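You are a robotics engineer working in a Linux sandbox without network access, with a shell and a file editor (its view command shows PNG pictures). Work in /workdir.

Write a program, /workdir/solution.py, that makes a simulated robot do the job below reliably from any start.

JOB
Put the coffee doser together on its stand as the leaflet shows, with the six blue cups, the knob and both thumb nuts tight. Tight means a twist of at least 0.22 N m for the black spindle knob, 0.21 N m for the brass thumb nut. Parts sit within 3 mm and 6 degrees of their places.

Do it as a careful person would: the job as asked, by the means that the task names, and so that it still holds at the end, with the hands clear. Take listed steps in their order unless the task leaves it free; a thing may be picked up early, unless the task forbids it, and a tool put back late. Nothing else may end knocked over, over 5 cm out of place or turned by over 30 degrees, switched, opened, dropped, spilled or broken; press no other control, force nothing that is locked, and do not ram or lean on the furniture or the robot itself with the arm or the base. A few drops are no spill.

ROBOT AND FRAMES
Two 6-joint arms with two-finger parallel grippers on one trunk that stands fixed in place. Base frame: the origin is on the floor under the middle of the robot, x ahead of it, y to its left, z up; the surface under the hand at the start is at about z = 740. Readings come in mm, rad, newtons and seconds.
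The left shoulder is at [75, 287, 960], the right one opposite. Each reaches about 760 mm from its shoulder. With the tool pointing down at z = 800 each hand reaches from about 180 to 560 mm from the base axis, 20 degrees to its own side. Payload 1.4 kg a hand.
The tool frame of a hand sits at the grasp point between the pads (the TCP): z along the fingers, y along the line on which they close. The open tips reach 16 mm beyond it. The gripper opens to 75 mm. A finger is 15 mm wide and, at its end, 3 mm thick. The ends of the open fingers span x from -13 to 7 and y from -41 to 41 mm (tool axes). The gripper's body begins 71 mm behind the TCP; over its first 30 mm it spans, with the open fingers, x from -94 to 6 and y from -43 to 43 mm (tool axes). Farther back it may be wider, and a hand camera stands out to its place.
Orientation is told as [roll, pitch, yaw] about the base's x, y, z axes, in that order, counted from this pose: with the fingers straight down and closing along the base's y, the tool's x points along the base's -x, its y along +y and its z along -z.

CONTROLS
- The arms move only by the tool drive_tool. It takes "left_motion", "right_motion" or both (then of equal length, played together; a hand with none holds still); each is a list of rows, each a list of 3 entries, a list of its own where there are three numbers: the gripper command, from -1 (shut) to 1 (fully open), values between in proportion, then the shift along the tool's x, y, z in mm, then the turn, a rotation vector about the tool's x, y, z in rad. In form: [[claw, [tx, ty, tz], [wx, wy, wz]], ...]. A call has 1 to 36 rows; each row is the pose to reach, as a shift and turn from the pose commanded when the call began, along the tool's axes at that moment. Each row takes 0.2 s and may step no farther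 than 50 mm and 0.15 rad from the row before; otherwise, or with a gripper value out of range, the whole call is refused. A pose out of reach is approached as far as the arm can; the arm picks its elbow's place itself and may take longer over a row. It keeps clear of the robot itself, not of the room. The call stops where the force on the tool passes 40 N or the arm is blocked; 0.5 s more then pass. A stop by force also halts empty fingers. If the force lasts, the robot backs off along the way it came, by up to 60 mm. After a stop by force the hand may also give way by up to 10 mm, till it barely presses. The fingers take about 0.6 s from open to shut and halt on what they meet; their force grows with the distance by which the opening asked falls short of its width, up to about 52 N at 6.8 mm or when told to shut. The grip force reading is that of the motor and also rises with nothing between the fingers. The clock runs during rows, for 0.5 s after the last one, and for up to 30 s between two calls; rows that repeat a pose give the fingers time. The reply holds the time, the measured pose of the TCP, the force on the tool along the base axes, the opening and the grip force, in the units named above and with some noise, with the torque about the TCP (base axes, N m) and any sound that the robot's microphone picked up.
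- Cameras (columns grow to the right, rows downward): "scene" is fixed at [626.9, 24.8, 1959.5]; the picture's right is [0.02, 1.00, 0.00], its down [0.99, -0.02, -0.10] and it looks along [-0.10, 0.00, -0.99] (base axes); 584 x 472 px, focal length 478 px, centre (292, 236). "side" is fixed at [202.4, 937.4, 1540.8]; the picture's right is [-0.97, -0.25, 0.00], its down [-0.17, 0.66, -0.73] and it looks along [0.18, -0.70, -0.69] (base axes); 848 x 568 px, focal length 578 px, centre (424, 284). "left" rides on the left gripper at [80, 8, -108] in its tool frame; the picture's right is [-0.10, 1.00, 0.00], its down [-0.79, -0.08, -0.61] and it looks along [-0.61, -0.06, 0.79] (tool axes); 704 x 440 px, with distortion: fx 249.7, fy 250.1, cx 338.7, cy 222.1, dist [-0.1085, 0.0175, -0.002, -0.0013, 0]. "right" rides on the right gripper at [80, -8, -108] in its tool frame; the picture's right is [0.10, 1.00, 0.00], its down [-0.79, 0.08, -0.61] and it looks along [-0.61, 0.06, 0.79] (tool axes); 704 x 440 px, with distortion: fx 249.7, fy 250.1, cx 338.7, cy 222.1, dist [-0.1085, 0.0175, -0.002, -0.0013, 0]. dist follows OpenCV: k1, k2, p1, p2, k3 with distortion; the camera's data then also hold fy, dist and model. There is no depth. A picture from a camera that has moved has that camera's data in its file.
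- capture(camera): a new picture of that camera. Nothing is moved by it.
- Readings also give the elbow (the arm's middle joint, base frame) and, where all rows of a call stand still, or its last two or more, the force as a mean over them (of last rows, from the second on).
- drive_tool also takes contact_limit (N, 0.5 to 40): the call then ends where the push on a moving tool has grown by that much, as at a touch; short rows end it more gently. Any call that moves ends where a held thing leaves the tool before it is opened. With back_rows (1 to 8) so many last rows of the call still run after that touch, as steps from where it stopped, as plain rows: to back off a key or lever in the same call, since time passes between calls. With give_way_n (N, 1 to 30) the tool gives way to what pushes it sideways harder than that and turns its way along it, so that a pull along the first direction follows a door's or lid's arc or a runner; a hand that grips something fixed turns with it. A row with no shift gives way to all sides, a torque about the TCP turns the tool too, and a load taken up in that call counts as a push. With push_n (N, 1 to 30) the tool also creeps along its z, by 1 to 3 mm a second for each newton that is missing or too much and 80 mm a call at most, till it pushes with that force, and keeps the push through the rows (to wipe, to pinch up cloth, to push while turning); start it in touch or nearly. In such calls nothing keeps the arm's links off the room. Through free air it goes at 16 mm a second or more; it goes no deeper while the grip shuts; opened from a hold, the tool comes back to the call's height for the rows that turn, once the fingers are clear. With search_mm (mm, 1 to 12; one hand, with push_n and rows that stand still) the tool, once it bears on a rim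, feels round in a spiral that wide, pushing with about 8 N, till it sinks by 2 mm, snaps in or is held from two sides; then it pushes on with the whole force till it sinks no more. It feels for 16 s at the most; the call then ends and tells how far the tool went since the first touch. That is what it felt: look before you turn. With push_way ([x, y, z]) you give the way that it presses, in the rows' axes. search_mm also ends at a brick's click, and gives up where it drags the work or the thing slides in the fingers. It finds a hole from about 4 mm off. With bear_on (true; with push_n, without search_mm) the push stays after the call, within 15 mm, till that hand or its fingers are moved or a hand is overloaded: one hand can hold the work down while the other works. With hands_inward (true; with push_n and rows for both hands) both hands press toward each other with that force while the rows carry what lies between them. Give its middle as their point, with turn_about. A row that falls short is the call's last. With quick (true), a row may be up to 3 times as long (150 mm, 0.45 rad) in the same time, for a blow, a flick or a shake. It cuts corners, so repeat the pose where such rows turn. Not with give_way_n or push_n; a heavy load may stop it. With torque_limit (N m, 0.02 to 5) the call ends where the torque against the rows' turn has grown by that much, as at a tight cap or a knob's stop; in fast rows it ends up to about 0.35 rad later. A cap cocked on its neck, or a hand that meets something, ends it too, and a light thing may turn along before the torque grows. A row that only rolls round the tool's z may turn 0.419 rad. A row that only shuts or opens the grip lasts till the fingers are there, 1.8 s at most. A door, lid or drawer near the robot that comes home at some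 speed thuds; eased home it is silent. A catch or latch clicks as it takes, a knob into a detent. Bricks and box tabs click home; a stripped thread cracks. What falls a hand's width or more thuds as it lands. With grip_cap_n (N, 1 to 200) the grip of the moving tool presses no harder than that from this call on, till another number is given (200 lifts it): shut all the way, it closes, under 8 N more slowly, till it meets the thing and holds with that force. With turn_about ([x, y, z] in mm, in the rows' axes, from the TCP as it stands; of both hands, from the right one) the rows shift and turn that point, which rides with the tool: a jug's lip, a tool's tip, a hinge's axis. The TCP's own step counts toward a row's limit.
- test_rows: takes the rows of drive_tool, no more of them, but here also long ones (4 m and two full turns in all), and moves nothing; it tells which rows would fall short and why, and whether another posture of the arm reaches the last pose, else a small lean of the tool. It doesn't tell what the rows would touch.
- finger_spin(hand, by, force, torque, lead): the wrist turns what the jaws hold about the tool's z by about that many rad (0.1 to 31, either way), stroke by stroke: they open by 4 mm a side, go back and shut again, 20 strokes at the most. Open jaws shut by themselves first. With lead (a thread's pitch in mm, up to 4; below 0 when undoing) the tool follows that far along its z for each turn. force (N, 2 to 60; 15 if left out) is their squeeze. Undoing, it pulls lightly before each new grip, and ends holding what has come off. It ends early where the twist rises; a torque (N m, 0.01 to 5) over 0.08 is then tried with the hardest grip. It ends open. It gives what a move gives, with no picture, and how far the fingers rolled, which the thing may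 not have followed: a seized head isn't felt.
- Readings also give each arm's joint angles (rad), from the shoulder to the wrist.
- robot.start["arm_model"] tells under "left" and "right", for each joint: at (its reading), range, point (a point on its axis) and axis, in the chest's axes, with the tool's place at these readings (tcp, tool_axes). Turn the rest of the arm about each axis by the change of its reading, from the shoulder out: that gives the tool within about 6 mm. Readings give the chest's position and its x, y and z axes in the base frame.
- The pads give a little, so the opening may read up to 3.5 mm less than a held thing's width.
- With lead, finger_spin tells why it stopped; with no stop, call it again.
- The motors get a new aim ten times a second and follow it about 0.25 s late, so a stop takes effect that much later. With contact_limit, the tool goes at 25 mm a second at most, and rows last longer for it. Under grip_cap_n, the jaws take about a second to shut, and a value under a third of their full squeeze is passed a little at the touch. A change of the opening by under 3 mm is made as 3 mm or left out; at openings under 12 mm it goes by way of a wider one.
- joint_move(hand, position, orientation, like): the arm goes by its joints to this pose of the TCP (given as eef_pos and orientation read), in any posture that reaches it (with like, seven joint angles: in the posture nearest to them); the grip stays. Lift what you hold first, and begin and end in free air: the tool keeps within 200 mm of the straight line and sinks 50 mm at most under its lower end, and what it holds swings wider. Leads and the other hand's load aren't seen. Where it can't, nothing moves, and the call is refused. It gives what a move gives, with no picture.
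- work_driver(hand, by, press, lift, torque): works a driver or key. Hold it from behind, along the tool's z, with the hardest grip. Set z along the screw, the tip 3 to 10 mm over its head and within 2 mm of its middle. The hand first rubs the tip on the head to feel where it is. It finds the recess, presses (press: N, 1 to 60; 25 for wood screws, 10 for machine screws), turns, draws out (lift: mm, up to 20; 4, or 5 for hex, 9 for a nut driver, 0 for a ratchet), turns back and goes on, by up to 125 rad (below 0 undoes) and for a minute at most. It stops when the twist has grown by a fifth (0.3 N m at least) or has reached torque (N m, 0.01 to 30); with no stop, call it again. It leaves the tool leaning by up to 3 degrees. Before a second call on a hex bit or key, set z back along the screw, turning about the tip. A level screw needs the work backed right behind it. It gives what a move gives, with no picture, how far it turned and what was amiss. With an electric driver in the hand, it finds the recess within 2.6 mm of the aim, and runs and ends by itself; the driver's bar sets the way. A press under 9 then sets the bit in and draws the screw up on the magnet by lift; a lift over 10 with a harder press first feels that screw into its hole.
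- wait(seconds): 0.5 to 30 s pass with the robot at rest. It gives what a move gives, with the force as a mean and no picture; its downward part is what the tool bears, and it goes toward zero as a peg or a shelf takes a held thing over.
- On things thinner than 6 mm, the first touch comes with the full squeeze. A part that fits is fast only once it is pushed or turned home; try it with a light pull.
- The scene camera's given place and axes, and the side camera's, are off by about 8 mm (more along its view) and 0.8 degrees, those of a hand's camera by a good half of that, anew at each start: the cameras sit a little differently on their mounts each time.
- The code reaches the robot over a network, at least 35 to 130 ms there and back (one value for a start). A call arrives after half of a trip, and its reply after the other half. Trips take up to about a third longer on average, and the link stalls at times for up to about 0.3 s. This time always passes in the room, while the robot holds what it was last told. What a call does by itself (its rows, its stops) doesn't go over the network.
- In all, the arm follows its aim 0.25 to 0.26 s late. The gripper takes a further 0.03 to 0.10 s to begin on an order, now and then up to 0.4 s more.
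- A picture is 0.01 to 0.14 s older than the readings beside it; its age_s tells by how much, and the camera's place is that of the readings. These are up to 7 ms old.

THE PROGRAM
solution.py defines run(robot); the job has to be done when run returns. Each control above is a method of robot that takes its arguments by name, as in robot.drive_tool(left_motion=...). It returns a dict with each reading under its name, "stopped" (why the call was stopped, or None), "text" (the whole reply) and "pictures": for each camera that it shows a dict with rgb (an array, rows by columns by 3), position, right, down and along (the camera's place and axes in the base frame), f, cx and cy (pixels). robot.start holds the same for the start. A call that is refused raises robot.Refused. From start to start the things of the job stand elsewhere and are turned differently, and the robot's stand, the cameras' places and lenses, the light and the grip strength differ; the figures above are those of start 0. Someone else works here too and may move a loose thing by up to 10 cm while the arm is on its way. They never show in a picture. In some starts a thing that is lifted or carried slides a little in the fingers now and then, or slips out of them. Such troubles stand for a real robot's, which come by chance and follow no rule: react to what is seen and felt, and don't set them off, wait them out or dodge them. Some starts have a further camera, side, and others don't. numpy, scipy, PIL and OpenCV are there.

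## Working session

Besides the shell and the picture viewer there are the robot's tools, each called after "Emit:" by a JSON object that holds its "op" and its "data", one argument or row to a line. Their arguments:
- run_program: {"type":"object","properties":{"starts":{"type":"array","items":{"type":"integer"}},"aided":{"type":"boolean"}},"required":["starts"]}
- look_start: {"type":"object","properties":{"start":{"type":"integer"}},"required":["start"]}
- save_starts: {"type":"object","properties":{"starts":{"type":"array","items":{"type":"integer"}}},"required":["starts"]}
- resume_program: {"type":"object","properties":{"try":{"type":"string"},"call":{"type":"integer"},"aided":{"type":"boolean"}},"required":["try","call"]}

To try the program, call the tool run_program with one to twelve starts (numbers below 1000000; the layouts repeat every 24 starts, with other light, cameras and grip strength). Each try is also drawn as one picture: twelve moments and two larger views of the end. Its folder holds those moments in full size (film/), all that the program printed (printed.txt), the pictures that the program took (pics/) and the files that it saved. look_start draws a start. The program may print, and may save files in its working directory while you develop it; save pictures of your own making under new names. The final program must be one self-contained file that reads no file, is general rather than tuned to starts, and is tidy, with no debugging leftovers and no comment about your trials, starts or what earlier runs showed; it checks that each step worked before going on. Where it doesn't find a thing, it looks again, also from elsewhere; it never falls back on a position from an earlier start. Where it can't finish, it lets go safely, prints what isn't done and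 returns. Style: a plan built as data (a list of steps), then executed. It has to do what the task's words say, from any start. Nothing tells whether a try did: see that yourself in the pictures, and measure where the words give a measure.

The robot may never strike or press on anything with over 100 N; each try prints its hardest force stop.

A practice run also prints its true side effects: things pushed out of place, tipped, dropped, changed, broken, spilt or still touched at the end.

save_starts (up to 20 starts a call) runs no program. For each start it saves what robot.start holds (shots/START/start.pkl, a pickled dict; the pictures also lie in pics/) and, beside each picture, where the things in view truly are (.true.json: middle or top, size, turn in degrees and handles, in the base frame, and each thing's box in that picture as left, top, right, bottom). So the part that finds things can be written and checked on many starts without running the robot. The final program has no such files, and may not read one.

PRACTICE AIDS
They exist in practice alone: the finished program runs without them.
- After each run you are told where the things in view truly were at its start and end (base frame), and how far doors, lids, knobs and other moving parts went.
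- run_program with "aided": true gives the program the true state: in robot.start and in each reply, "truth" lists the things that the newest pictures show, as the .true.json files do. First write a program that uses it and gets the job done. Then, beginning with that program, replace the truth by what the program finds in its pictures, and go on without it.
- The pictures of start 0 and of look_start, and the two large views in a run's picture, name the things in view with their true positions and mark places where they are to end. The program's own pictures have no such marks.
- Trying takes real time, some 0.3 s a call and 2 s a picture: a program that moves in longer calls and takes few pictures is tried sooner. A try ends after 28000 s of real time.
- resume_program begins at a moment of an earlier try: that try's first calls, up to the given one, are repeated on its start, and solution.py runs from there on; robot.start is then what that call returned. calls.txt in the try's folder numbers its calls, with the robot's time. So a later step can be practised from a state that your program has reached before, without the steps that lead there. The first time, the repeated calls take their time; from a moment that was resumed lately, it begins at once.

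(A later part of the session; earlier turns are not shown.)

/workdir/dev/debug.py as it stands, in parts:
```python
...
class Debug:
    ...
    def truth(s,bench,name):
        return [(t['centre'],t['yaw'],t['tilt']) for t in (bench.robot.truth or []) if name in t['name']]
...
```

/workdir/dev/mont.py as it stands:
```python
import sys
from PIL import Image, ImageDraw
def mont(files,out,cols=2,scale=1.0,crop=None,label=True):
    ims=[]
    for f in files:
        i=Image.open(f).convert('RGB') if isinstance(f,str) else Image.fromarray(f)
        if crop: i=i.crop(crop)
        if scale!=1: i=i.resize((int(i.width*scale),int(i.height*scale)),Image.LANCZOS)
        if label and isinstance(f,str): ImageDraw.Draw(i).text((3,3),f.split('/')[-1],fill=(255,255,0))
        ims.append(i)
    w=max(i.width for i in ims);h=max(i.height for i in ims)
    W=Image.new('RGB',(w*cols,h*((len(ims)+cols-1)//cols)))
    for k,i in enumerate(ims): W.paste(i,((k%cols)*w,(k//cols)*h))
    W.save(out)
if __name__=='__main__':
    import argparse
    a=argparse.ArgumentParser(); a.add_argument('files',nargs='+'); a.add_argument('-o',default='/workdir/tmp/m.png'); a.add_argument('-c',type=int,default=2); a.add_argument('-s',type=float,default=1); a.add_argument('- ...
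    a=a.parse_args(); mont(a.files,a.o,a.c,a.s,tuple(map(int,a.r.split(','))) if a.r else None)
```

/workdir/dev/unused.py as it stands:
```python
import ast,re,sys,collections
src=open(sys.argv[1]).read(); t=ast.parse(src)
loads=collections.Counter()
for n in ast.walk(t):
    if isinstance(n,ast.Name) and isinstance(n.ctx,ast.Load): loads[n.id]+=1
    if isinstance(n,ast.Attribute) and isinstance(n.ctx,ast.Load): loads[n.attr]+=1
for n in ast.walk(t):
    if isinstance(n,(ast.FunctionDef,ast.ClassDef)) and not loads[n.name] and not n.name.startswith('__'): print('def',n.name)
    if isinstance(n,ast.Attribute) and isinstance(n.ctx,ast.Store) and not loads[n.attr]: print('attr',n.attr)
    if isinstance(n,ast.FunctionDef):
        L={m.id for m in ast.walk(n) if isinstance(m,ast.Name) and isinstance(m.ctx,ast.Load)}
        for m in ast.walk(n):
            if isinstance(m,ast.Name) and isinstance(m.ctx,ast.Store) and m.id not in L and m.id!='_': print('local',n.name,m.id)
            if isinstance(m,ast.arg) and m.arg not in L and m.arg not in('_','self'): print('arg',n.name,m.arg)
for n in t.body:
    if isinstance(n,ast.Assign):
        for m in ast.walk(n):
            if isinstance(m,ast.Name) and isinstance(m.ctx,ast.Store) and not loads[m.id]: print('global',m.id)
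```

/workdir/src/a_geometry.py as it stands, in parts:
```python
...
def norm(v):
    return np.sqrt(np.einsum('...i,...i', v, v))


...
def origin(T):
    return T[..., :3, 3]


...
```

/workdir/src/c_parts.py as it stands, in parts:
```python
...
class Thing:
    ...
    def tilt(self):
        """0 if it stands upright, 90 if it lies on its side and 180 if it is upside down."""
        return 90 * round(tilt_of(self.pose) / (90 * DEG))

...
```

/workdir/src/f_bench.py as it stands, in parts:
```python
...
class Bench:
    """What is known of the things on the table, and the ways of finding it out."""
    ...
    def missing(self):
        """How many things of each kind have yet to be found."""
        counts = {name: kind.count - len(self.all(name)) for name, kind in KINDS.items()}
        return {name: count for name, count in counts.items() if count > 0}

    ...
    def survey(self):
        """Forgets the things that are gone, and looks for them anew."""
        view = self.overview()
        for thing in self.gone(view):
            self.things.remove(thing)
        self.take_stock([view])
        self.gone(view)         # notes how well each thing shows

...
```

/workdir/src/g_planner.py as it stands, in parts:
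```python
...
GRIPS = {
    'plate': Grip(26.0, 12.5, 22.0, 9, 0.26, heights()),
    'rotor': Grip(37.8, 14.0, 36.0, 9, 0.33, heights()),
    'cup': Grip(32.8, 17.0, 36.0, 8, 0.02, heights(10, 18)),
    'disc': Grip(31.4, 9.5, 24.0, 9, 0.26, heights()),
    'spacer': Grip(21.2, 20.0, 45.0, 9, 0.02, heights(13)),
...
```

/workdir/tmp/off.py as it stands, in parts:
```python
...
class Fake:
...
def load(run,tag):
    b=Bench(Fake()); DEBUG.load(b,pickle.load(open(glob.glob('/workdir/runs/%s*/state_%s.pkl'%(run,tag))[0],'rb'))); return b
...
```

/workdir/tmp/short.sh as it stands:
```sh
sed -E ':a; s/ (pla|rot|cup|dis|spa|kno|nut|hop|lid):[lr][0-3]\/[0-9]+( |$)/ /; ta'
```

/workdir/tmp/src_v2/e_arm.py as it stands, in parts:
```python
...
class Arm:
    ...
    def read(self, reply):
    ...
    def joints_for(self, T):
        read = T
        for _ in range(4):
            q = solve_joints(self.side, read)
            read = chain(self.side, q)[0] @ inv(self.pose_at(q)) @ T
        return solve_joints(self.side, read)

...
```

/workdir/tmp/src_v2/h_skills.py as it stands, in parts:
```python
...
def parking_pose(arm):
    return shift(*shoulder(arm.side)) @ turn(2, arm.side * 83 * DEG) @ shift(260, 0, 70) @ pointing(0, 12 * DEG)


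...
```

```bash
cd /workdir; cat src/e_arm.py src/c_parts.py
```

```text
# ---------------------------------------------------------------- one arm

OPEN = 75.0
FRICTION = np.array([7.4, 13.0, 8.0, 8.0, 9.2, 7.0]) * 1e-3       # how far each joint trails its command
PLAY = np.array([2.4, 0, 0, 0, 1.2, 0]) * 1e-3                    # how far its reading runs ahead of it
STIFFNESS = np.array([80.0, 80.0, 80.0, 40.0, 10.0, 10.0])        # N m / rad
MID_POSTURE = np.array([0, 0.7, 1.2, 1.0, 1.57, 0])
NUDGED_JOINTS = [3], [4], [3, 4], [3, 4, 5], [0, 3, 4, 5], [2, 3, 4, 5], [1, 2, 3, 4, 5], [0, 1, 2, 3, 4, 5]
# What may differ between read and true pose: the joints' zeros, sag and gain, the tool's seat and the shoulder's.
FLAW_SIZES = np.r_[[0.04] * 6, [0.01] * 6, [0.01] * 6, 3, 3, 3, [0.01] * 3, 15, 15, 4, 0.008, 0.008, 0.02]


class Trouble(Exception):
    """A step went wrong in a way that a new attempt may mend."""


def gravity(side, q, load):
    """The torque that the arm's weight and its load put on each joint."""
    tool, points, axes = chain(side, q)
    centres = [(points[..., k, :] + points[..., k + 1, :]) / 2 for k in (1, 2, 3)]
    centres += [origin(tool) - 110 * tool[..., :3, 2] - 35 * tool[..., :3, 0], origin(tool)]
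    torque = 0
    for centre, mass, last in zip(centres, (1.5, 1.0, 0.7, 0.9, load), (1, 2, 3, 5, 5)):
        lever = np.cross(centre[..., None, :] - points, -UP * 9.81e-3 * mass)
        torque = torque + (axes * lever).sum(-1) * (np.arange(6) <= last)
    return torque


def flawed(side, q, load, flaws):
    """The tool's true pose at these readings."""
    zero, sag, gain, seat, base = np.moveaxis(flaws.reshape(flaws.shape[:-1] + (5, 6)), -2, 0)
    tool = chain(side, q + zero + sag * gravity(side, q, load) + gain * (q - MID_POSTURE))[0]
    mount = shift(*shoulder(side))
    return twisted(mount, base) @ inv(mount) @ tool @ twisted(np.eye(4), seat)


def eased(count):
    """Shares of a way for so many rows, with a soft start and a softer end."""
    u = np.arange(1, count + 1) / count
    return np.clip(u + (np.sin(np.pi * u) * 0.15 - np.sin(2 * np.pi * u) * 0.07), 0, 1)


class Arm:
    """Moves one arm by true poses: it learns how its readings err and makes up for the joints' friction."""

    def __init__(self, robot, hand):
        self.robot, self.hand, self.side = robot, hand, SIDE[hand]
        self.flaws, self.flaw_doubt = np.zeros(30), np.diag(FLAW_SIZES ** 2)
        self.sightings, self.latest = [], None
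        self.mount = nominal_mount(self.side)
        self.opening, self.load, self.held, self.hold, self.least_gap = OPEN, 0.0, None, None, 0.0
        self.bias, self.drag = np.zeros(6), np.zeros(6)
        self.aim = self.q = np.delete(robot.start[hand + '_joint angles'], 2)
        self.read(robot.start)

    def read(self, reply):
        q = np.delete(reply[self.hand + '_joint angles'], 2)
        position = origin(chain(self.side, q)[0])
        J = jacobian(self.side, q, position)[:3]
        q = q + np.linalg.solve(J.T @ J + 1.2e5 * np.eye(6), J.T @ (reply[self.hand + '_eef_pos'] - position))
        pulled = np.abs(self.aim - q) > 0.002
        self.q = np.where(pulled, q - PLAY * np.sign(self.aim - q), np.clip(self.q, q - PLAY, q + PLAY))
        self.gap = reply[self.hand + '_finger_gap']
        self.reply, self.reading = reply, q

    # ---- read and true poses

    def pose_at(self, q):
        T = flawed(self.side, q, self.load, self.flaws)
        if self.latest is None:
            return T
        seen_at, rest = self.latest
        return twisted(T, rest * np.exp(-(norm(q - seen_at)[..., None] / 0.8) ** 2))

    def pose(self):
        return self.pose_at(self.q)

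    def skeleton(self):
        """Points along the middle of the arm and the hand."""
        tool, joints, _ = chain(self.side, self.q)
        corners = [*joints[1:5], *apply(tool, [(-44, 0, -90), (0, 0, -20)])]
        return np.vstack([segment(a, b, 30)[0] for a, b in zip(corners, corners[1:])] + [origin(tool @ self.mount)])

    def joints_for(self, T):
        read = T
        for _ in range(4):
            q = solve_joints(self.side, read)
            read = chain(self.side, q)[0] @ inv(self.pose_at(q)) @ T
        return solve_joints(self.side, read)

    def true_joints(self, q):
        T = self.pose_at(q)
        T[..., :3, 3] = origin(chain(self.side, q)[0])
        return solve_joints(self.side, T)

    def bend(self, q):
        """The elbow's angle for judging reach.  An elbow that is more bent than it reads can't straighten fully."""
        read, true = q[..., 2], self.true_joints(q)[..., 2]
        return np.minimum(true, read - 0.7 * (true - read))

    def margin(self, q):
        """How far the joints are from their limits, and the elbow from being straight."""
        return np.min([joint_margin(q), joint_margin(self.true_joints(q)), 0.6 * (self.bend(q) - 0.42)], 0)

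    def camera_model(self, q, load):
        """The camera's pose at these readings, and how it changes with each flaw."""
        T = flawed(self.side, q, load, self.flaws) @ self.mount
        nudged = flawed(self.side, q, load, self.flaws + np.diag(FLAW_SIZES * 1e-3)) @ self.mount
        return T, between(T, nudged).T / (FLAW_SIZES * 1e-3)

    def camera_doubt(self):
        J = self.camera_model(self.q, self.load)[1]
        return J @ self.flaw_doubt @ J.T + spread(0.8, 0.8, 0.8, 0.004, 0.004, 0.004)

    def learn(self, camera, information):
        """Fits the arm's flaws anew, with one more picture that tells where its camera truly is."""
        scatter = spread(0.5, 0.5, 0.5, 0.002, 0.002, 0.002)
        information = information @ np.linalg.inv(np.eye(6) + scatter @ information)
        self.sightings.append((self.q, self.load, camera, information))
        for _ in range(3 if len(self.sightings) < 8 else 1):
            H, b = np.diag(FLAW_SIZES ** -2.0), -self.flaws / FLAW_SIZES ** 2
            for q, load, seen, weight in self.sightings:
                T, J = self.camera_model(q, load)
                miss = between(T, seen)
                if len(self.sightings) > 7:
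                    weight = weight / max(1.0, miss @ weight @ miss / 20)
                H, b = H + J.T @ weight @ J, b + J.T @ weight @ miss
            self.flaw_doubt = np.linalg.inv(H)
            self.flaws = self.flaws + self.flaw_doubt @ b
        self.latest = self.q, between(flawed(self.side, self.q, self.load, self.flaws), camera @ inv(self.mount))

    # ---- moving

    def command(self, control, aim, opening, **arguments):
        """Calls one of the robot's controls, which is to leave the arm with this aim, and checks the reply."""
        try:
            reply = control(**arguments)
        except self.robot.Refused as refusal:
            raise Trouble(f'a move of the {self.hand} arm was refused: {refusal}')
        self.aim, self.opening = np.array(aim), opening
        self.read(reply)
        if reply['stopped'] or 'out of reach' in reply['text']:
            self.aim = self.reading
            raise Trouble(f'the {self.hand} arm was stopped: {reply["stopped"] or "out of reach"}')
        if self.held and not self.grips():
            raise Trouble(f'the {self.held.name} has slipped out')

    def send(self, aims, openings, **options):
        """Commands the joints through these angles, a row each."""
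        for i in range(0, len(aims), 36):
            rows = inv(chain(self.side, self.aim)[0]) @ chain(self.side, np.array(aims[i:i + 36]))[0]
            motion = [[float(np.clip(2 * opening / OPEN - 1, -1, 1)), twist[:3].tolist(), twist[3:].tolist()]
                      for opening, twist in zip(openings[i:], between(np.eye(4), rows))]
            self.command(self.robot.drive_tool, aims[i:i + 36][-1], openings[i:i + 36][-1],
                         **{self.hand + '_motion': motion}, **options)

    def grips(self):
        return self.gap > self.least_gap

    def set_fingers(self, opening):
        self.send([self.aim] * 3, [opening] * 3)

    def rest(self, seconds):
        self.read(self.robot.wait(seconds=seconds))

    def anchor(self):
        """Commands the last aim outright, since a stop leaves the robot's own aim unknown.  Only for free air."""
        T = chain(self.side, self.aim)[0]
        self.command(self.robot.joint_move, self.aim, self.opening, hand=self.hand, position=origin(T).tolist(),
                     orientation=Rotation.from_matrix((T @ DOWN)[:3, :3]).as_euler('xyz').tolist(),
                     like=list(self.reply[self.hand + '_joint angles']))

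    def give(self, q, wrench):
        """How far beyond these angles the joints must be commanded to bear the load and exert the wrench."""
        J = jacobian(self.side, q, origin(chain(self.side, q)[0]))
        wrench = (np.asarray(wrench, float) + np.r_[UP * 9.81 * self.load, 0, 0, 0]) * [1e-3, 1e-3, 1e-3, 1, 1, 1]
        return self.bias + (wrench[..., None, :] @ J)[..., 0, :] / STIFFNESS

    def drive(self, path, opening=None, wrench=None, rest=2, **options):
        """Sets the fingers, then takes the joints along the path of readings, commanding each ahead by its friction.

        `wrench` is what the tool is to exert; without one it is taken to move through free air.  Where the elbow's
        true angle parts from its reading, as near full stretch, the arm goes slowly so that the hand keeps its way."""
        path, start = np.array(path), self.q
        opening = self.opening if opening is None else opening
        aims, before, last = [self.aim] * (opening != self.opening), self.q, self.aim
        stops = np.vstack([start, path])
        drifts = np.abs(np.diff((self.true_joints(stops) - stops)[:, 2]))
        for q, give, drift in zip(path, self.give(path, np.zeros(6) if wrench is None else wrench), drifts):
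            self.drag = np.clip(self.drag + (q - before) / 0.002, -1, 1)
            aim = np.clip(q + give + FRICTION * self.drag, JOINT_LOW, JOINT_HIGH)
            step = between(chain(self.side, last)[0], chain(self.side, aim)[0])
            count = int(max(norm(step[:3]) / 45, norm(step[3:]) / 0.14, drift / 0.01)) + 1
            aims += [last + (aim - last) * (k + 1) / count for k in range(count)]
            before, last = q, aim
        self.send(aims + [last] * rest, [opening] * (len(aims) + rest), **options)
        DEBUG.drive(self, start, path, wrench)  #dbg
        if wrench is None:
            self.bias = self.bias + 0.3 * np.clip(path[-1] - self.q, -0.02, 0.02) * (np.abs(self.q - start) > 0.01)

    def line(self, goal, speed=20.0, start=None):
        """The path of readings along a straight line, at about `speed` mm a row."""
        start = self.pose() if start is None else start
        way = between(start, goal)
        count = int(max(norm(way[:3]), 300 * norm(way[3:])) / speed) + 2
        return self.joints_for(twisted(start, eased(count)[:, None] * way))

    def settle(self, goal, point, within=0.5, tries=8):
        """Nudges the joints, the wrist's most of all, till a point of the tool is where `goal` has it."""
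        target = apply(goal, [point])[0]
        weights = np.array([1, 1, 0.3, 40, 40, 40]) ** 2
        for i in range(tries + 1):
            pose = self.pose()
            at = apply(pose, [point])[0]
            miss = np.r_[target - at, between(pose, goal)[3:]]
            if i == tries or (norm(miss[:2]) < within and abs(miss[2]) < 3 * within and norm(miss[3:]) < 0.015):
                return norm(miss[:2])
            J = jacobian(self.side, self.q, at)
            best = None
            for moving in NUDGED_JOINTS:
                step, weighted = np.zeros(6), J[:, moving].T * weights
                step[moving] = np.linalg.solve(weighted @ J[:, moving], weighted @ miss)
                cost = weights @ (J @ step - miss) ** 2 + (weights @ (0.002 * J[:, moving]) ** 2).sum()
                if best is None or cost < best[0]:
                    best = cost, step
            step = best[1] / max(1, np.abs(best[1]).max() / 0.04)
            lag = self.aim - self.q - self.give(self.q, np.zeros(6))
            way = np.sign(step) * (np.abs(step) > 0.0008)
            slack = np.clip(0.75 * FRICTION - way * lag, 0, 1.75 * FRICTION)
            aim = np.where(way == 0, self.aim, self.aim + step + way * slack)
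            self.drag = np.where(way == 0, self.drag, way)
            self.send([aim] * 2, [self.opening] * 2)


# ---------------------------------------------------------------- the things on the table

# period: the turn after which it looks the same (0 if round).  count: how many there are.
Kind = namedtuple('Kind', 'solids colour period count')
POSTS = [(52.0, 97.0), (52.0, -97.0)]
POCKETS = ring(52.0)
HEXAGON = ring(1.0, start=30 * DEG)

KINDS = {
    'stand': Kind([
        Prism(0, 11.6, box(-94.5, 94.5, -129.6, 129.6)),
        Prism(11.0, 12.0, box(-91.5, -79.5, -49.8, 49.8), show='t'),
        Round(11.6, 45.0, 75.9, holes=[Round(0, 45.0, 13.6, at=(-52.4, 0), show='t')]),
        Round(45.0, 51.7, 3.8, at=(0, 60.0), show='ts'),
        Round(45.0, 65.3, 9.6, show='ts'),
        Prism(65.3, 111.2, 9.3 * HEXAGON, show='ts'),
        Round(111.2, 129.2, 4.8, show='ts'),
        *[Round(11.6, 57.6, 10.8, at=post) for post in POSTS],
        *[Round(57.6, 128.0, 3.9, at=post, show='ts') for post in POSTS]], 'grey', 2 * np.pi, 1),
    'trunk': Kind([
        Prism(792.0, 895.0, box(-200.0, 164.0, -445.0, 445.0)),
        *[Round(895.0, 1020.0, 60.0, at=at) for at in ((60, 300), (0, 0), (60, -300))]], 'black', 2 * np.pi, 0),
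    'leaflet': Kind([Prism(-210.0, 210.0, [(0, 0), (152.0, 0), (151.0, 265.0), (0, 5.0)])], 'white', 2 * np.pi, 1),
    'plate': Kind([
        Round(0, 9.8, 78.0, holes=[Round(0, 9.8, 13.6, at=(-52.4, 0), show='bt'),
                                   Round(0, 9.8, 4.1, at=(0, 60.0), show='t')]),
        Round(9.8, 22.0, 13.0, holes=[Round(0, 22.0, 9.7, show='t')])], 'white', 2 * np.pi, 1),
    'disc': Kind([
        Round(0, 6.7, 74.0, holes=[Round(0, 6.7, 15.2, at=pocket, show='bt') for pocket in POCKETS]),
        Round(6.7, 24.0, 15.7, holes=[Prism(0, 24.0, 9.7 * HEXAGON, show='t')])], 'gold', np.pi / 3, 1),
    'rotor': Kind([
        Round(0, 7.7, 74.0, holes=[Round(0, 7.7, 15.3, at=pocket, show='bt') for pocket in POCKETS]),
        Round(7.7, 36.0, 18.9, holes=[Prism(0, 36.0, 9.7 * HEXAGON, show='t')])], 'grey', np.pi / 3, 1),
    'bridge': Kind([
        Prism(0, 12.0, rounded(114.0, 23.1, 7.3), show='bto',
              holes=[Round(0, 12.0, 14.9, show='bt'), Round(0, 12.0, 4.4, at=(97.0, 0), show='t'),
                     Round(0, 12.0, 4.4, at=(-97.0, 0), show='t')])], 'grey', np.pi, 1),
    'lid': Kind([
        Round(0, 7.0, 35.0, show='bs'),
        Round(7.0, 10.0, 41.5),
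        Round(10.0, 18.3, 6.0, show=''),
        Round(18.3, 31.0, 11.2)], 'black', 0, 1),
    'holder': Kind([
        Prism(0, 3.0, box(-24.0, 24.0, -46.0, 46.0), show='t'),
        Prism(3.0, 19.0, box(-24.5, 24.5, -24.5, 24.5), holes=[Round(0, 19.0, 15.0, show='t')], show='bt')],
        'grey', np.pi, 1),
    'cup': Kind([
        Round(0, 8.0, 14.3, show='bs'),
        Round(8.0, 36.0, 16.4),
        Round(36.0, 44.0, 14.3, holes=[Round(0, 44.0, 11.8, show='t')], show='ts')], 'blue', 0, 6),
    'red cup': Kind([
        Round(0, 8.0, 14.3, show='bs'),
        Round(8.0, 24.0, 16.4),
        Round(24.0, 32.0, 14.3, holes=[Round(0, 32.0, 11.8, show='t')], show='ts')], 'red', 0, 2),
    'knob': Kind([
        Round(0, 7.7, 11.4, holes=[Round(0, 7.7, 5.0, show='b')], show='bs'),
        Round(7.7, 9.5, 18.7, 20.3, show='b'),
        Round(9.5, 20.0, 20.3, show='s'),
        Round(20.0, 21.9, 20.3, 18.7, show='t')], 'black', 0, 1),
    'nut': Kind([
        Round(0, 5.6, 9.0, holes=[Round(0, 5.6, 4.1, show='b')], show='bs'),
        Round(5.6, 15.0, 13.8, holes=[Round(0, 15.0, 4.1, show='t')])], 'gold', 0, 2),
    'spacer': Kind([Round(0, 45.0, 10.6, holes=[Round(0, 45.0, 4.2, show='t')])], 'black', 0, 2),
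    'hopper': Kind([
        Round(0, 13.0, 13.5, show='bs'),
        Round(13.0, 31.0, 18.6, show='bs'),
        Round(31.0, 63.4, 18.6, 40.2, show='s'),
        Round(63.4, 84.0, 40.2)], 'clear', 0, 1),
}
TOPPLED = {'cup': 90, 'spacer': 90, 'hopper': 67.2, 'knob': 90, 'nut': 90}      # degrees: the tilt of one on its side
TOP_HEAVY = 'knob', 'nut'                                                       # these may also land upside down


@lru_cache
def skin(name):
    """Points on all the edges of such a thing."""
    return np.vstack([points for solid in KINDS[name].solids for points, _ in solid.edges(UP * 1e4, 6.0)])


def lying(name, tilt):
    """The pose of such a part that lies over the table's origin, tilted by so many degrees."""
    T = turn(1, tilt * DEG)
    points = apply(T, skin(name))
    return shift(-points[:, 0].mean(), 0, TABLE - points[:, 2].min()) @ T


class Thing:
    """Something on the table.  Its state is fixed, loose, held or placed."""

    def __init__(self, name, pose):
        self.name, self.kind, self.pose = name, KINDS[name], pose
        self.source, self.score = pose, -1.0        # where it was last picked up; how well the scene camera showed it
        self.state = 'fixed' if name in ('stand', 'trunk', 'leaflet', 'holder') else 'loose'
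        self.solids = self.kind.solids
        self.low, self.high = min(s.z0 for s in self.solids), max(s.z1 for s in self.solids)
        self.reach, self.waist = max((s.reach, s.z0) for s in self.solids)
        self.size = np.hypot(self.reach, (self.high - self.low) / 2)

    def middle(self):
        return apply(self.pose, [[0, 0, (self.low + self.high) / 2]])[0]

    def tilt(self):
        """0 if it stands upright, 90 if it lies on its side and 180 if it is upside down."""
        return 90 * round(tilt_of(self.pose) / (90 * DEG))

    def turn_like(self, pose):
        """Turns a thing about its own axis, as far as that leaves it looking the same, to match the pose."""
        angle = yaw_of(inv(self.pose) @ pose)
        self.pose = self.pose @ turn(2, angle - wrap(angle, self.kind.period) if self.kind.period else angle)

    def local(self, points):
        return apply(inv(self.pose), points)

    def distance(self, points):
        P = self.local(points)
        return np.min([solid.distance(P) for solid in self.solids], 0)

    def hides(self, points, eye):
        to_middle = self.middle() - eye
        near = norm(np.cross(unit(points - eye), to_middle)) < self.size
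        hit = np.zeros(len(points), bool)
        if near.any() and self.kind.colour != 'clear':
            hit[near] = hidden(self.solids, self.local(points[near]), self.local([eye])[0])
        return hit


# ---------------------------------------------------------------- the gripper, in its tool frame

# A finger's corners as x, distance from its inner face, and z.
TIP, KNEE, HEEL = (6.37, 1.91, 13.02), (7.23, 6.25, -14.65), (7.88, 20.58, -50.61)
PAD_BACK, PAD_FRONT, BLADE = (4.71, 0, 14.89), (-7.86, 0, 14.4), (-44.28, 0, -39.81)
WAIST = [KNEE, (7.2, 0, -14.65), (-27.4, 0, -14.65), (-27.4, 5, -14.65)]
FINGER = [Hull([TIP, PAD_BACK, PAD_FRONT, (-7.9, 2, 13), *WAIST]),
          Hull([*WAIST, HEEL, BLADE, (-44.3, 10, -39.8), *product((7.9, -60), (0, 20.6), [-71])])]
BODY = [Hull([*product((-94, 8), (-45, 45), (-101, -66)), (-101, -45, -59), (-101, 45, -59)]),
        Hull([(x - 44, y, z) for x, y in ring(31.5, 12) for z in (-175, -101)])]
CAMERA_CASE = Hull(list(product((-12, 12), (-12, 12), (-26, -1))))
CAMERA = np.array([[-0.0972, -0.7869, -0.6094, 80], [0.9953, -0.0771, -0.0592, 8], [-0.0004, -0.6123, 0.7906, -108],
                   [0, 0, 0, 1]])


def finger_frames(gap):
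    return [shift(y=side * gap / 2) @ np.diag([1, side, 1, 1]) for side in (1.0, -1.0)]


def nominal_mount(side):
    T = np.diag([1, side, 1, 1]) @ CAMERA @ np.diag([side, 1, 1, 1])
    return frame(origin(T), Rotation.from_matrix(T[:3, :3]).as_matrix())
```

```bash
cd /workdir; cat tmp/dry_a.txt tmp/dry_b.txt | sh tmp/short.sh; cat dev/final.py
```

```text
L0 036_start216 | kno:l5/50 [l130/23] bri:l8/30~4,38 [l130/35] [l110/47] hop:r2/40>(305,40) lid:r5/58
L1 040_start241 hop:l2/47>(620,530) | [l130/23] bri:l7/35~4,38 [l130/30] [l100/44] 
L2 028_start194 nut:l3/40>(305,530) | spa:l6/52 [l130/23] bri:l7/35~4,38 [l120/30] [l100/44] hop:r4/47 
L3 040_start243 | [l130/16] bri:l5/23~0,37 [l130/23] [l130/35] 
L4 040_start244 | [l130/23] bri:l7/23~4,37 [l120/30] [l120/44] lid:r1/23>(305,40) 
L5 040_start245 spa:l3/44>(620,530) | [r110/35] bri:r7/47~4,40 [l120/40] [r120/40] 
L6 028_start198 | [l130/23] bri:r5/40~0,27 [l130/23] nut:r4/23 [r130/23] 
L7 038_start223 | cup:l7/32 spa:l5/53 [l130/16] bri:l5/23~0,37 [l130/23] [l120/30] hop:r4/47 
L8 038_start224 | [l130/23] bri:r6/47~0,28 [l130/23] [r120/35] 
L9 040_start249 nut:l3/30>(375,530) | [l130/23] bri:l5/35~0,38 [l130/23] [l120/40] 
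L10 036_start202 nut:l9/50>(620,530) | [l110/35] bri:r7/47~4,40 [l120/40] [r110/40] 
L11 038_start227 nut:l2/30>(620,460) | [l130/23] bri:r5/44~0,28 [l130/23] [r120/35] 
L12 040_start252 | [l100/47] bri:r12/47~12,40 [l100/47] [r100/47] 
L13 040_start253 | [l100/47] bri:r13/44~16,40 [l100/50] [r100/52] lid:r4/56
L14 028_start206 spa:l1/35>(270,-135) | cup:r5/60 [l130/23] bri:l7/30~4,38 [l130/30] nut:r7/52 [l110/44] hop:r1/23>(305,-30) lid:r5/58
L15 038_start231 | [l130/23] bri:r5/40~0,27 [l130/23] [r130/23] 
L16 038_start232 nut:l2/35>(515,530) | [l130/30] bri:r5/44~0,28 [l130/30] [r130/30] 
L17 038_start233 | [l130/23] bri:r5/47~0,28 [l130/23] [r120/35] 
Traceback (most recent call last):
  File "/workdir/tmp/p6.py", line 22, in <module>
    if st.action is make_room: make_room(b,st); out.append('|')
                               ~~~~~~~~~^^^^^^
  File "/workdir/src/k_plan.py", line 17, in make_room
    free_up(bench, part, ghosts)
    ~~~~~~~^^^^^^^^^^^^^^^^^^^^^
  File "/workdir/src/i_handling.py", line 185, in free_up
    return rake(bench, part)
  File "/workdir/src/i_raking.py", line 73, in rake
    push(bench, arm, part, fetch(bench, 'hopper', rake_strokes(bench, arm, part, spot)).goal)
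    ~~~~^^^^^^^^^^^^^^^^^^^^^^^^^^^^^^^^^^^^^^^^^^^^^^^^^^^^^^^^^^^^^^^^^^^^^^^^^^^^^^^^^^^^^
  File "/workdir/src/i_raking.py", line 48, in push
    bring(bench, arm, start, part.high)
    ~~~~~^^^^^^^^^^^^^^^^^^^^^^^^^^^^^^
  File "/workdir/src/i_handling.py", line 92, in bring
    travel(bench, arm, within_reach(arm, raised(goal, mouth + 18) @ arm.hold, 0.55))
                                         ~~~~~~~~~~~~~~~~~~~~~~~~~^~~~~~~~~~
ValueError: matmul: Input operand 1 does not have enough dimensions (has 0, gufunc core with signature (n?,k),(k,m?)->(n?,m?) requires 1)
import glob,sys
src=''.join(open(f).read() for f in sorted(glob.glob('/workdir/src/*.py')))
src=''.join(l for l in src.splitlines(True) if '#dbg' not in l)
out=sys.argv[1] if len(sys.argv)>1 else '/workdir/solution.py'
open(out,'w').write(src)
compile(src,'solution.py','exec')
```

```bash
cd /workdir; grep -l "007_scene\|_scene" tmp/*.py; ls runs | tail -40; ls runs/047_start600/pics | head -12; cat dev/lib.py
```

```text
tmp/b2.py
tmp/b3.py
tmp/h5.py
tmp/l1.py
tmp/l2.py
tmp/l3.py
tmp/scn.py
040_start262
041_start210
041_start258
041_start282
041_start306
042_start400
042_start401
042_start402
042_start403
042_start404
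042_start405
042_start406
042_start407
042_start408
042_start409
042_start410
042_start411
043_start210
044_start210
045_start210
046_start403
046_start426
046_start450
046_start474
046_start498
046_start522
047_start600
047_start601
047_start602
047_start603
047_start604
047_start605
047_start606
047_start607
047_start608
047_start609
047_start610
047_start611
048_start600
048_start605
000_left.json
000_left.png
000_right.json
000_right.png
000_scene.json
000_scene.png
000_side.json
000_side.png
007_scene.json
007_scene.png
011_right.json
011_right.png
import glob,sys,pickle,json,time
sys.path.insert(0,'/workdir/dev')
for _f in sorted(glob.glob('/workdir/src/*.py')): exec(compile(open(_f).read(),_f,'exec'))
from mont import mont
np.set_printoptions(precision=2,suppress=True,linewidth=190)
NAMES={'white wear plate':'plate','cup rotor':'rotor','blue dosing cup':'cup','gold top disc':'disc','black spacer':'spacer','hopper bridge':'bridge','clear hopper':'hopper','hopper lid':'lid','black spindle knob':'knob','brass thumb nut':'nut'}
def truth(s):
    seen={}
    for f in glob.glob(f'/workdir/shots/{s%24}/pics/*.true.json'):
        for t in json.load(open(f))['things']: seen[(t['name'],tuple(t['centre']))]=t
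    return [(NAMES[n],np.array(c),t['yaw']) for (n,c),t in seen.items()]
def draw(view,things,scale=1.5,crop=None,label=False,gamma=0.7):
    im=(255*(view.rgb/255.)**gamma).astype(np.uint8)
    im=cv2.resize(im,None,fx=scale,fy=scale,interpolation=cv2.INTER_CUBIC)
    for t in things:
        P,_=visible_edges(view,t,things)
        if not len(P): continue
        uv=np.round((view.pixels(apply(t.pose,P))+.5)*scale-.5).astype(int)
        col=(255,0,255) if t.state=='held' else (255,255,0)
        for u,v in uv: im[v:v+(2 if scale>=2.5 else 1),u:u+2]=col
        if label: cv2.putText(im,t.name,tuple(int(a) for a in uv.max(0)),0,.4,(255,0,0))
    if crop: im=im[int(crop[1]*scale):int(crop[3]*scale),int(crop[0]*scale):int(crop[2]*scale)]
    return np.ascontiguousarray(im)
```

```bash
cd /workdir; cat tmp/scn.py | head -40; cat > tmp/s1.py <<'EOF'
# first survey offline on the 007_scene pictures: what is found lying, and is all in the right place?
exec(open('/workdir/tmp/off.py').read())
import io,contextlib
for d in sys.argv[1:]:
    f=sorted(glob.glob(d+'/pics/*_scene.png'))[1]
    j=json.load(open(f[:-4]+'.json')); j['rgb']=np.array(Image.open(f).convert('RGB'))
    r=Fake(); r.capture=lambda camera:{'pictures':{camera:j}}
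    b=Bench(r); t0=time.time()
    for a in b.arms: a.q=a.joints_for(parking_pose(a))
    buf=io.StringIO()
    with contextlib.redirect_stdout(buf): b.survey()
    s=int(d.split('start')[1])
    T=truth(s); out=[]
    for t in b.things:
        if t.name in GRIPS:
            near=min([norm(origin(t.pose)[:2]-c[:2]) for n,c,y in T if n==t.name] or [999])
            if t.tilt() or near>25: out.append('%s tilt %d off %.0f'%(t.name,t.tilt(),near))
    print(d[5:],'missing',b.missing(),out,'%.0fs'%(time.time()-t0),flush=True)
EOF
(python3 tmp/s1.py runs/042_start4* > tmp/s1a.txt 2>&1 & python3 tmp/s1.py runs/047_start6* > tmp/s1b.txt 2>&1 & wait); cat tmp/s1a.txt tmp/s1b.txt
```

```text
exec(open('/workdir/tmp/off.py').read())
import io,contextlib
LAY=pickle.load(open('/workdir/tmp/layouts.pkl','rb'))
def scenes(parked=True,shots=True):
    if parked:
      for d in sorted(glob.glob('/workdir/runs/019_*')+glob.glob('/workdir/runs/0[3-9]?_*')):
        s=int(d.split('start')[1]); f=sorted(glob.glob(d+'/pics/*_scene.png'))
        if len(f)<2: continue
        f=f[1]; j=json.load(open(f[:-4]+'.json')); v=View({**j,'rgb':np.array(Image.open(f).convert('RGB'))}); v.table_colour=v.measure_table(()); yield s,v
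    if shots:
      for s in range(44):
        v=View(pickle.load(open(f'/workdir/shots/{s}/start.pkl','rb'))['pictures']['scene']); v.table_colour=v.measure_table(()); yield s,v
def aligned(s,v):
    th=[Thing(n,p) for n,p in LAY[s%24]]
    use=[t for t in th if t.name not in('leaflet','holder','hopper')]
    piv=shift(500,0,740)
    for k in range(2): v.pose=inv(lock_on(v,use,piv,spread(15/(1+k),15/(1+k),10,.005,.005,.012)))@v.pose
    adjust(v,use,{},spread(10,10,10,.01,.01,.01))
    return th
042_start400 missing {} ['nut tilt 0 off 360'] 18s
042_start401 missing {} ['lid tilt 0 off 25', 'cup tilt 0 off 26', 'cup tilt 0 off 27', 'nut tilt 0 off 141'] 22s
042_start402 missing {'holder': 1} ['plate tilt 0 off 26', 'disc tilt 0 off 27', 'nut tilt 0 off 141'] 23s
042_start403 missing {'hopper': 1} ['nut tilt 0 off 132'] 28s
042_start404 missing {} ['nut tilt 0 off 110'] 25s
042_start405 missing {} ['nut tilt 0 off 62'] 26s
042_start406 missing {'holder': 1} ['rotor tilt 0 off 25', 'bridge tilt 0 off 27', 'lid tilt 0 off 27', 'cup tilt 0 off 32', 'cup tilt 0 off 31', 'cup tilt 0 off 33', 'cup tilt 0 off 31', 'cup tilt 0 off 25', 'cup tilt 0 off 28', 'knob tilt 0 off 28', 'nut tilt 0 off 31', 'nut tilt 0 off 28', 'spacer tilt 0 off 30', 'spacer tilt 0 off 34', 'hopper tilt 0 off 27'] 18s
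042_start407 missing {} ['nut tilt 0 off 447'] 27s
042_start408 missing {} ['nut tilt 0 off 156'] 25s
042_start409 missing {} ['nut tilt 0 off 197'] 25s
042_start410 missing {} ['nut tilt 0 off 384'] 18s
042_start411 missing {} ['nut tilt 0 off 135'] 17s
047_start600 missing {} ['nut tilt 0 off 127'] 21s
047_start601 missing {} ['plate tilt 0 off 30', 'disc tilt 0 off 30', 'rotor tilt 0 off 30', 'bridge tilt 0 off 29', 'lid tilt 0 off 28', 'cup tilt 0 off 29', 'cup tilt 0 off 30', 'cup tilt 0 off 29', 'cup tilt 0 off 29', 'cup tilt 0 off 28', 'cup tilt 0 off 28', 'knob tilt 0 off 30', 'nut tilt 0 off 29', 'nut tilt 0 off 163', 'spacer tilt 0 off 29', 'spacer tilt 0 off 30', 'hopper tilt 0 off 27'] 21s
047_start602 missing {} ['nut tilt 0 off 395'] 17s
047_start603 missing {} ['nut tilt 0 off 160'] 17s
047_start604 missing {'holder': 1} ['nut tilt 0 off 83'] 22s
047_start605 missing {'holder': 1} ['nut tilt 0 off 88'] 24s
047_start606 missing {} ['nut tilt 0 off 58'] 25s
047_start607 missing {} ['nut tilt 0 off 59'] 17s
047_start608 missing {} ['nut tilt 0 off 121'] 24s
047_start609 missing {'holder': 1} ['nut tilt 0 off 147'] 19s
047_start610 missing {} ['nut tilt 0 off 375'] 19s
047_start611 missing {} ['lid tilt 0 off 25', 'cup tilt 0 off 25', 'cup tilt 0 off 26', 'cup tilt 0 off 25', 'cup tilt 0 off 27', 'cup tilt 0 off 27', 'knob tilt 0 off 25', 'nut tilt 0 off 323'] 24s
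```

```bash
cd /workdir; python3 dev/final.py; python3 dev/unused.py solution.py; awk 'length>120' solution.py | wc -l; wc -l solution.py; grep -n "DEBUG\|print(" solution.py; cp solution.py tmp/final_v3.py; rm -rf tmp/src_v3; cp -r src tmp/src_v3; head -30 solution.py
```

```text
0
2131 solution.py
2120:            print('Trouble:', trouble)
2131:        print('Not done:', step.action.__name__.replace('_', ' '), 'the', step.part)
"""Puts the coffee doser together on its stand.

Parts are found by matching edge and colour models to the pictures.  Each arm is calibrated against the stand with
its own camera.  PLAN lists the leaflet's steps; `run` carries them out one by one and checks each of them.
Lengths are in mm and angles in rad.  A pose is a 4 x 4 matrix; a twist is a shift and a rotation vector.
"""
from collections import namedtuple
from functools import lru_cache
from itertools import product

import cv2
import numpy as np
from scipy.spatial import ConvexHull
from scipy.spatial.transform import Rotation

TABLE = 740.0
DEG = np.pi / 180
UP = np.array([0.0, 0.0, 1.0])


# ---------------------------------------------------------------- poses

def norm(v):
    return np.sqrt(np.einsum('...i,...i', v, v))


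def unit(v):
    return np.asarray(v, float) / (norm(v)[..., None] + 1e-12)
```

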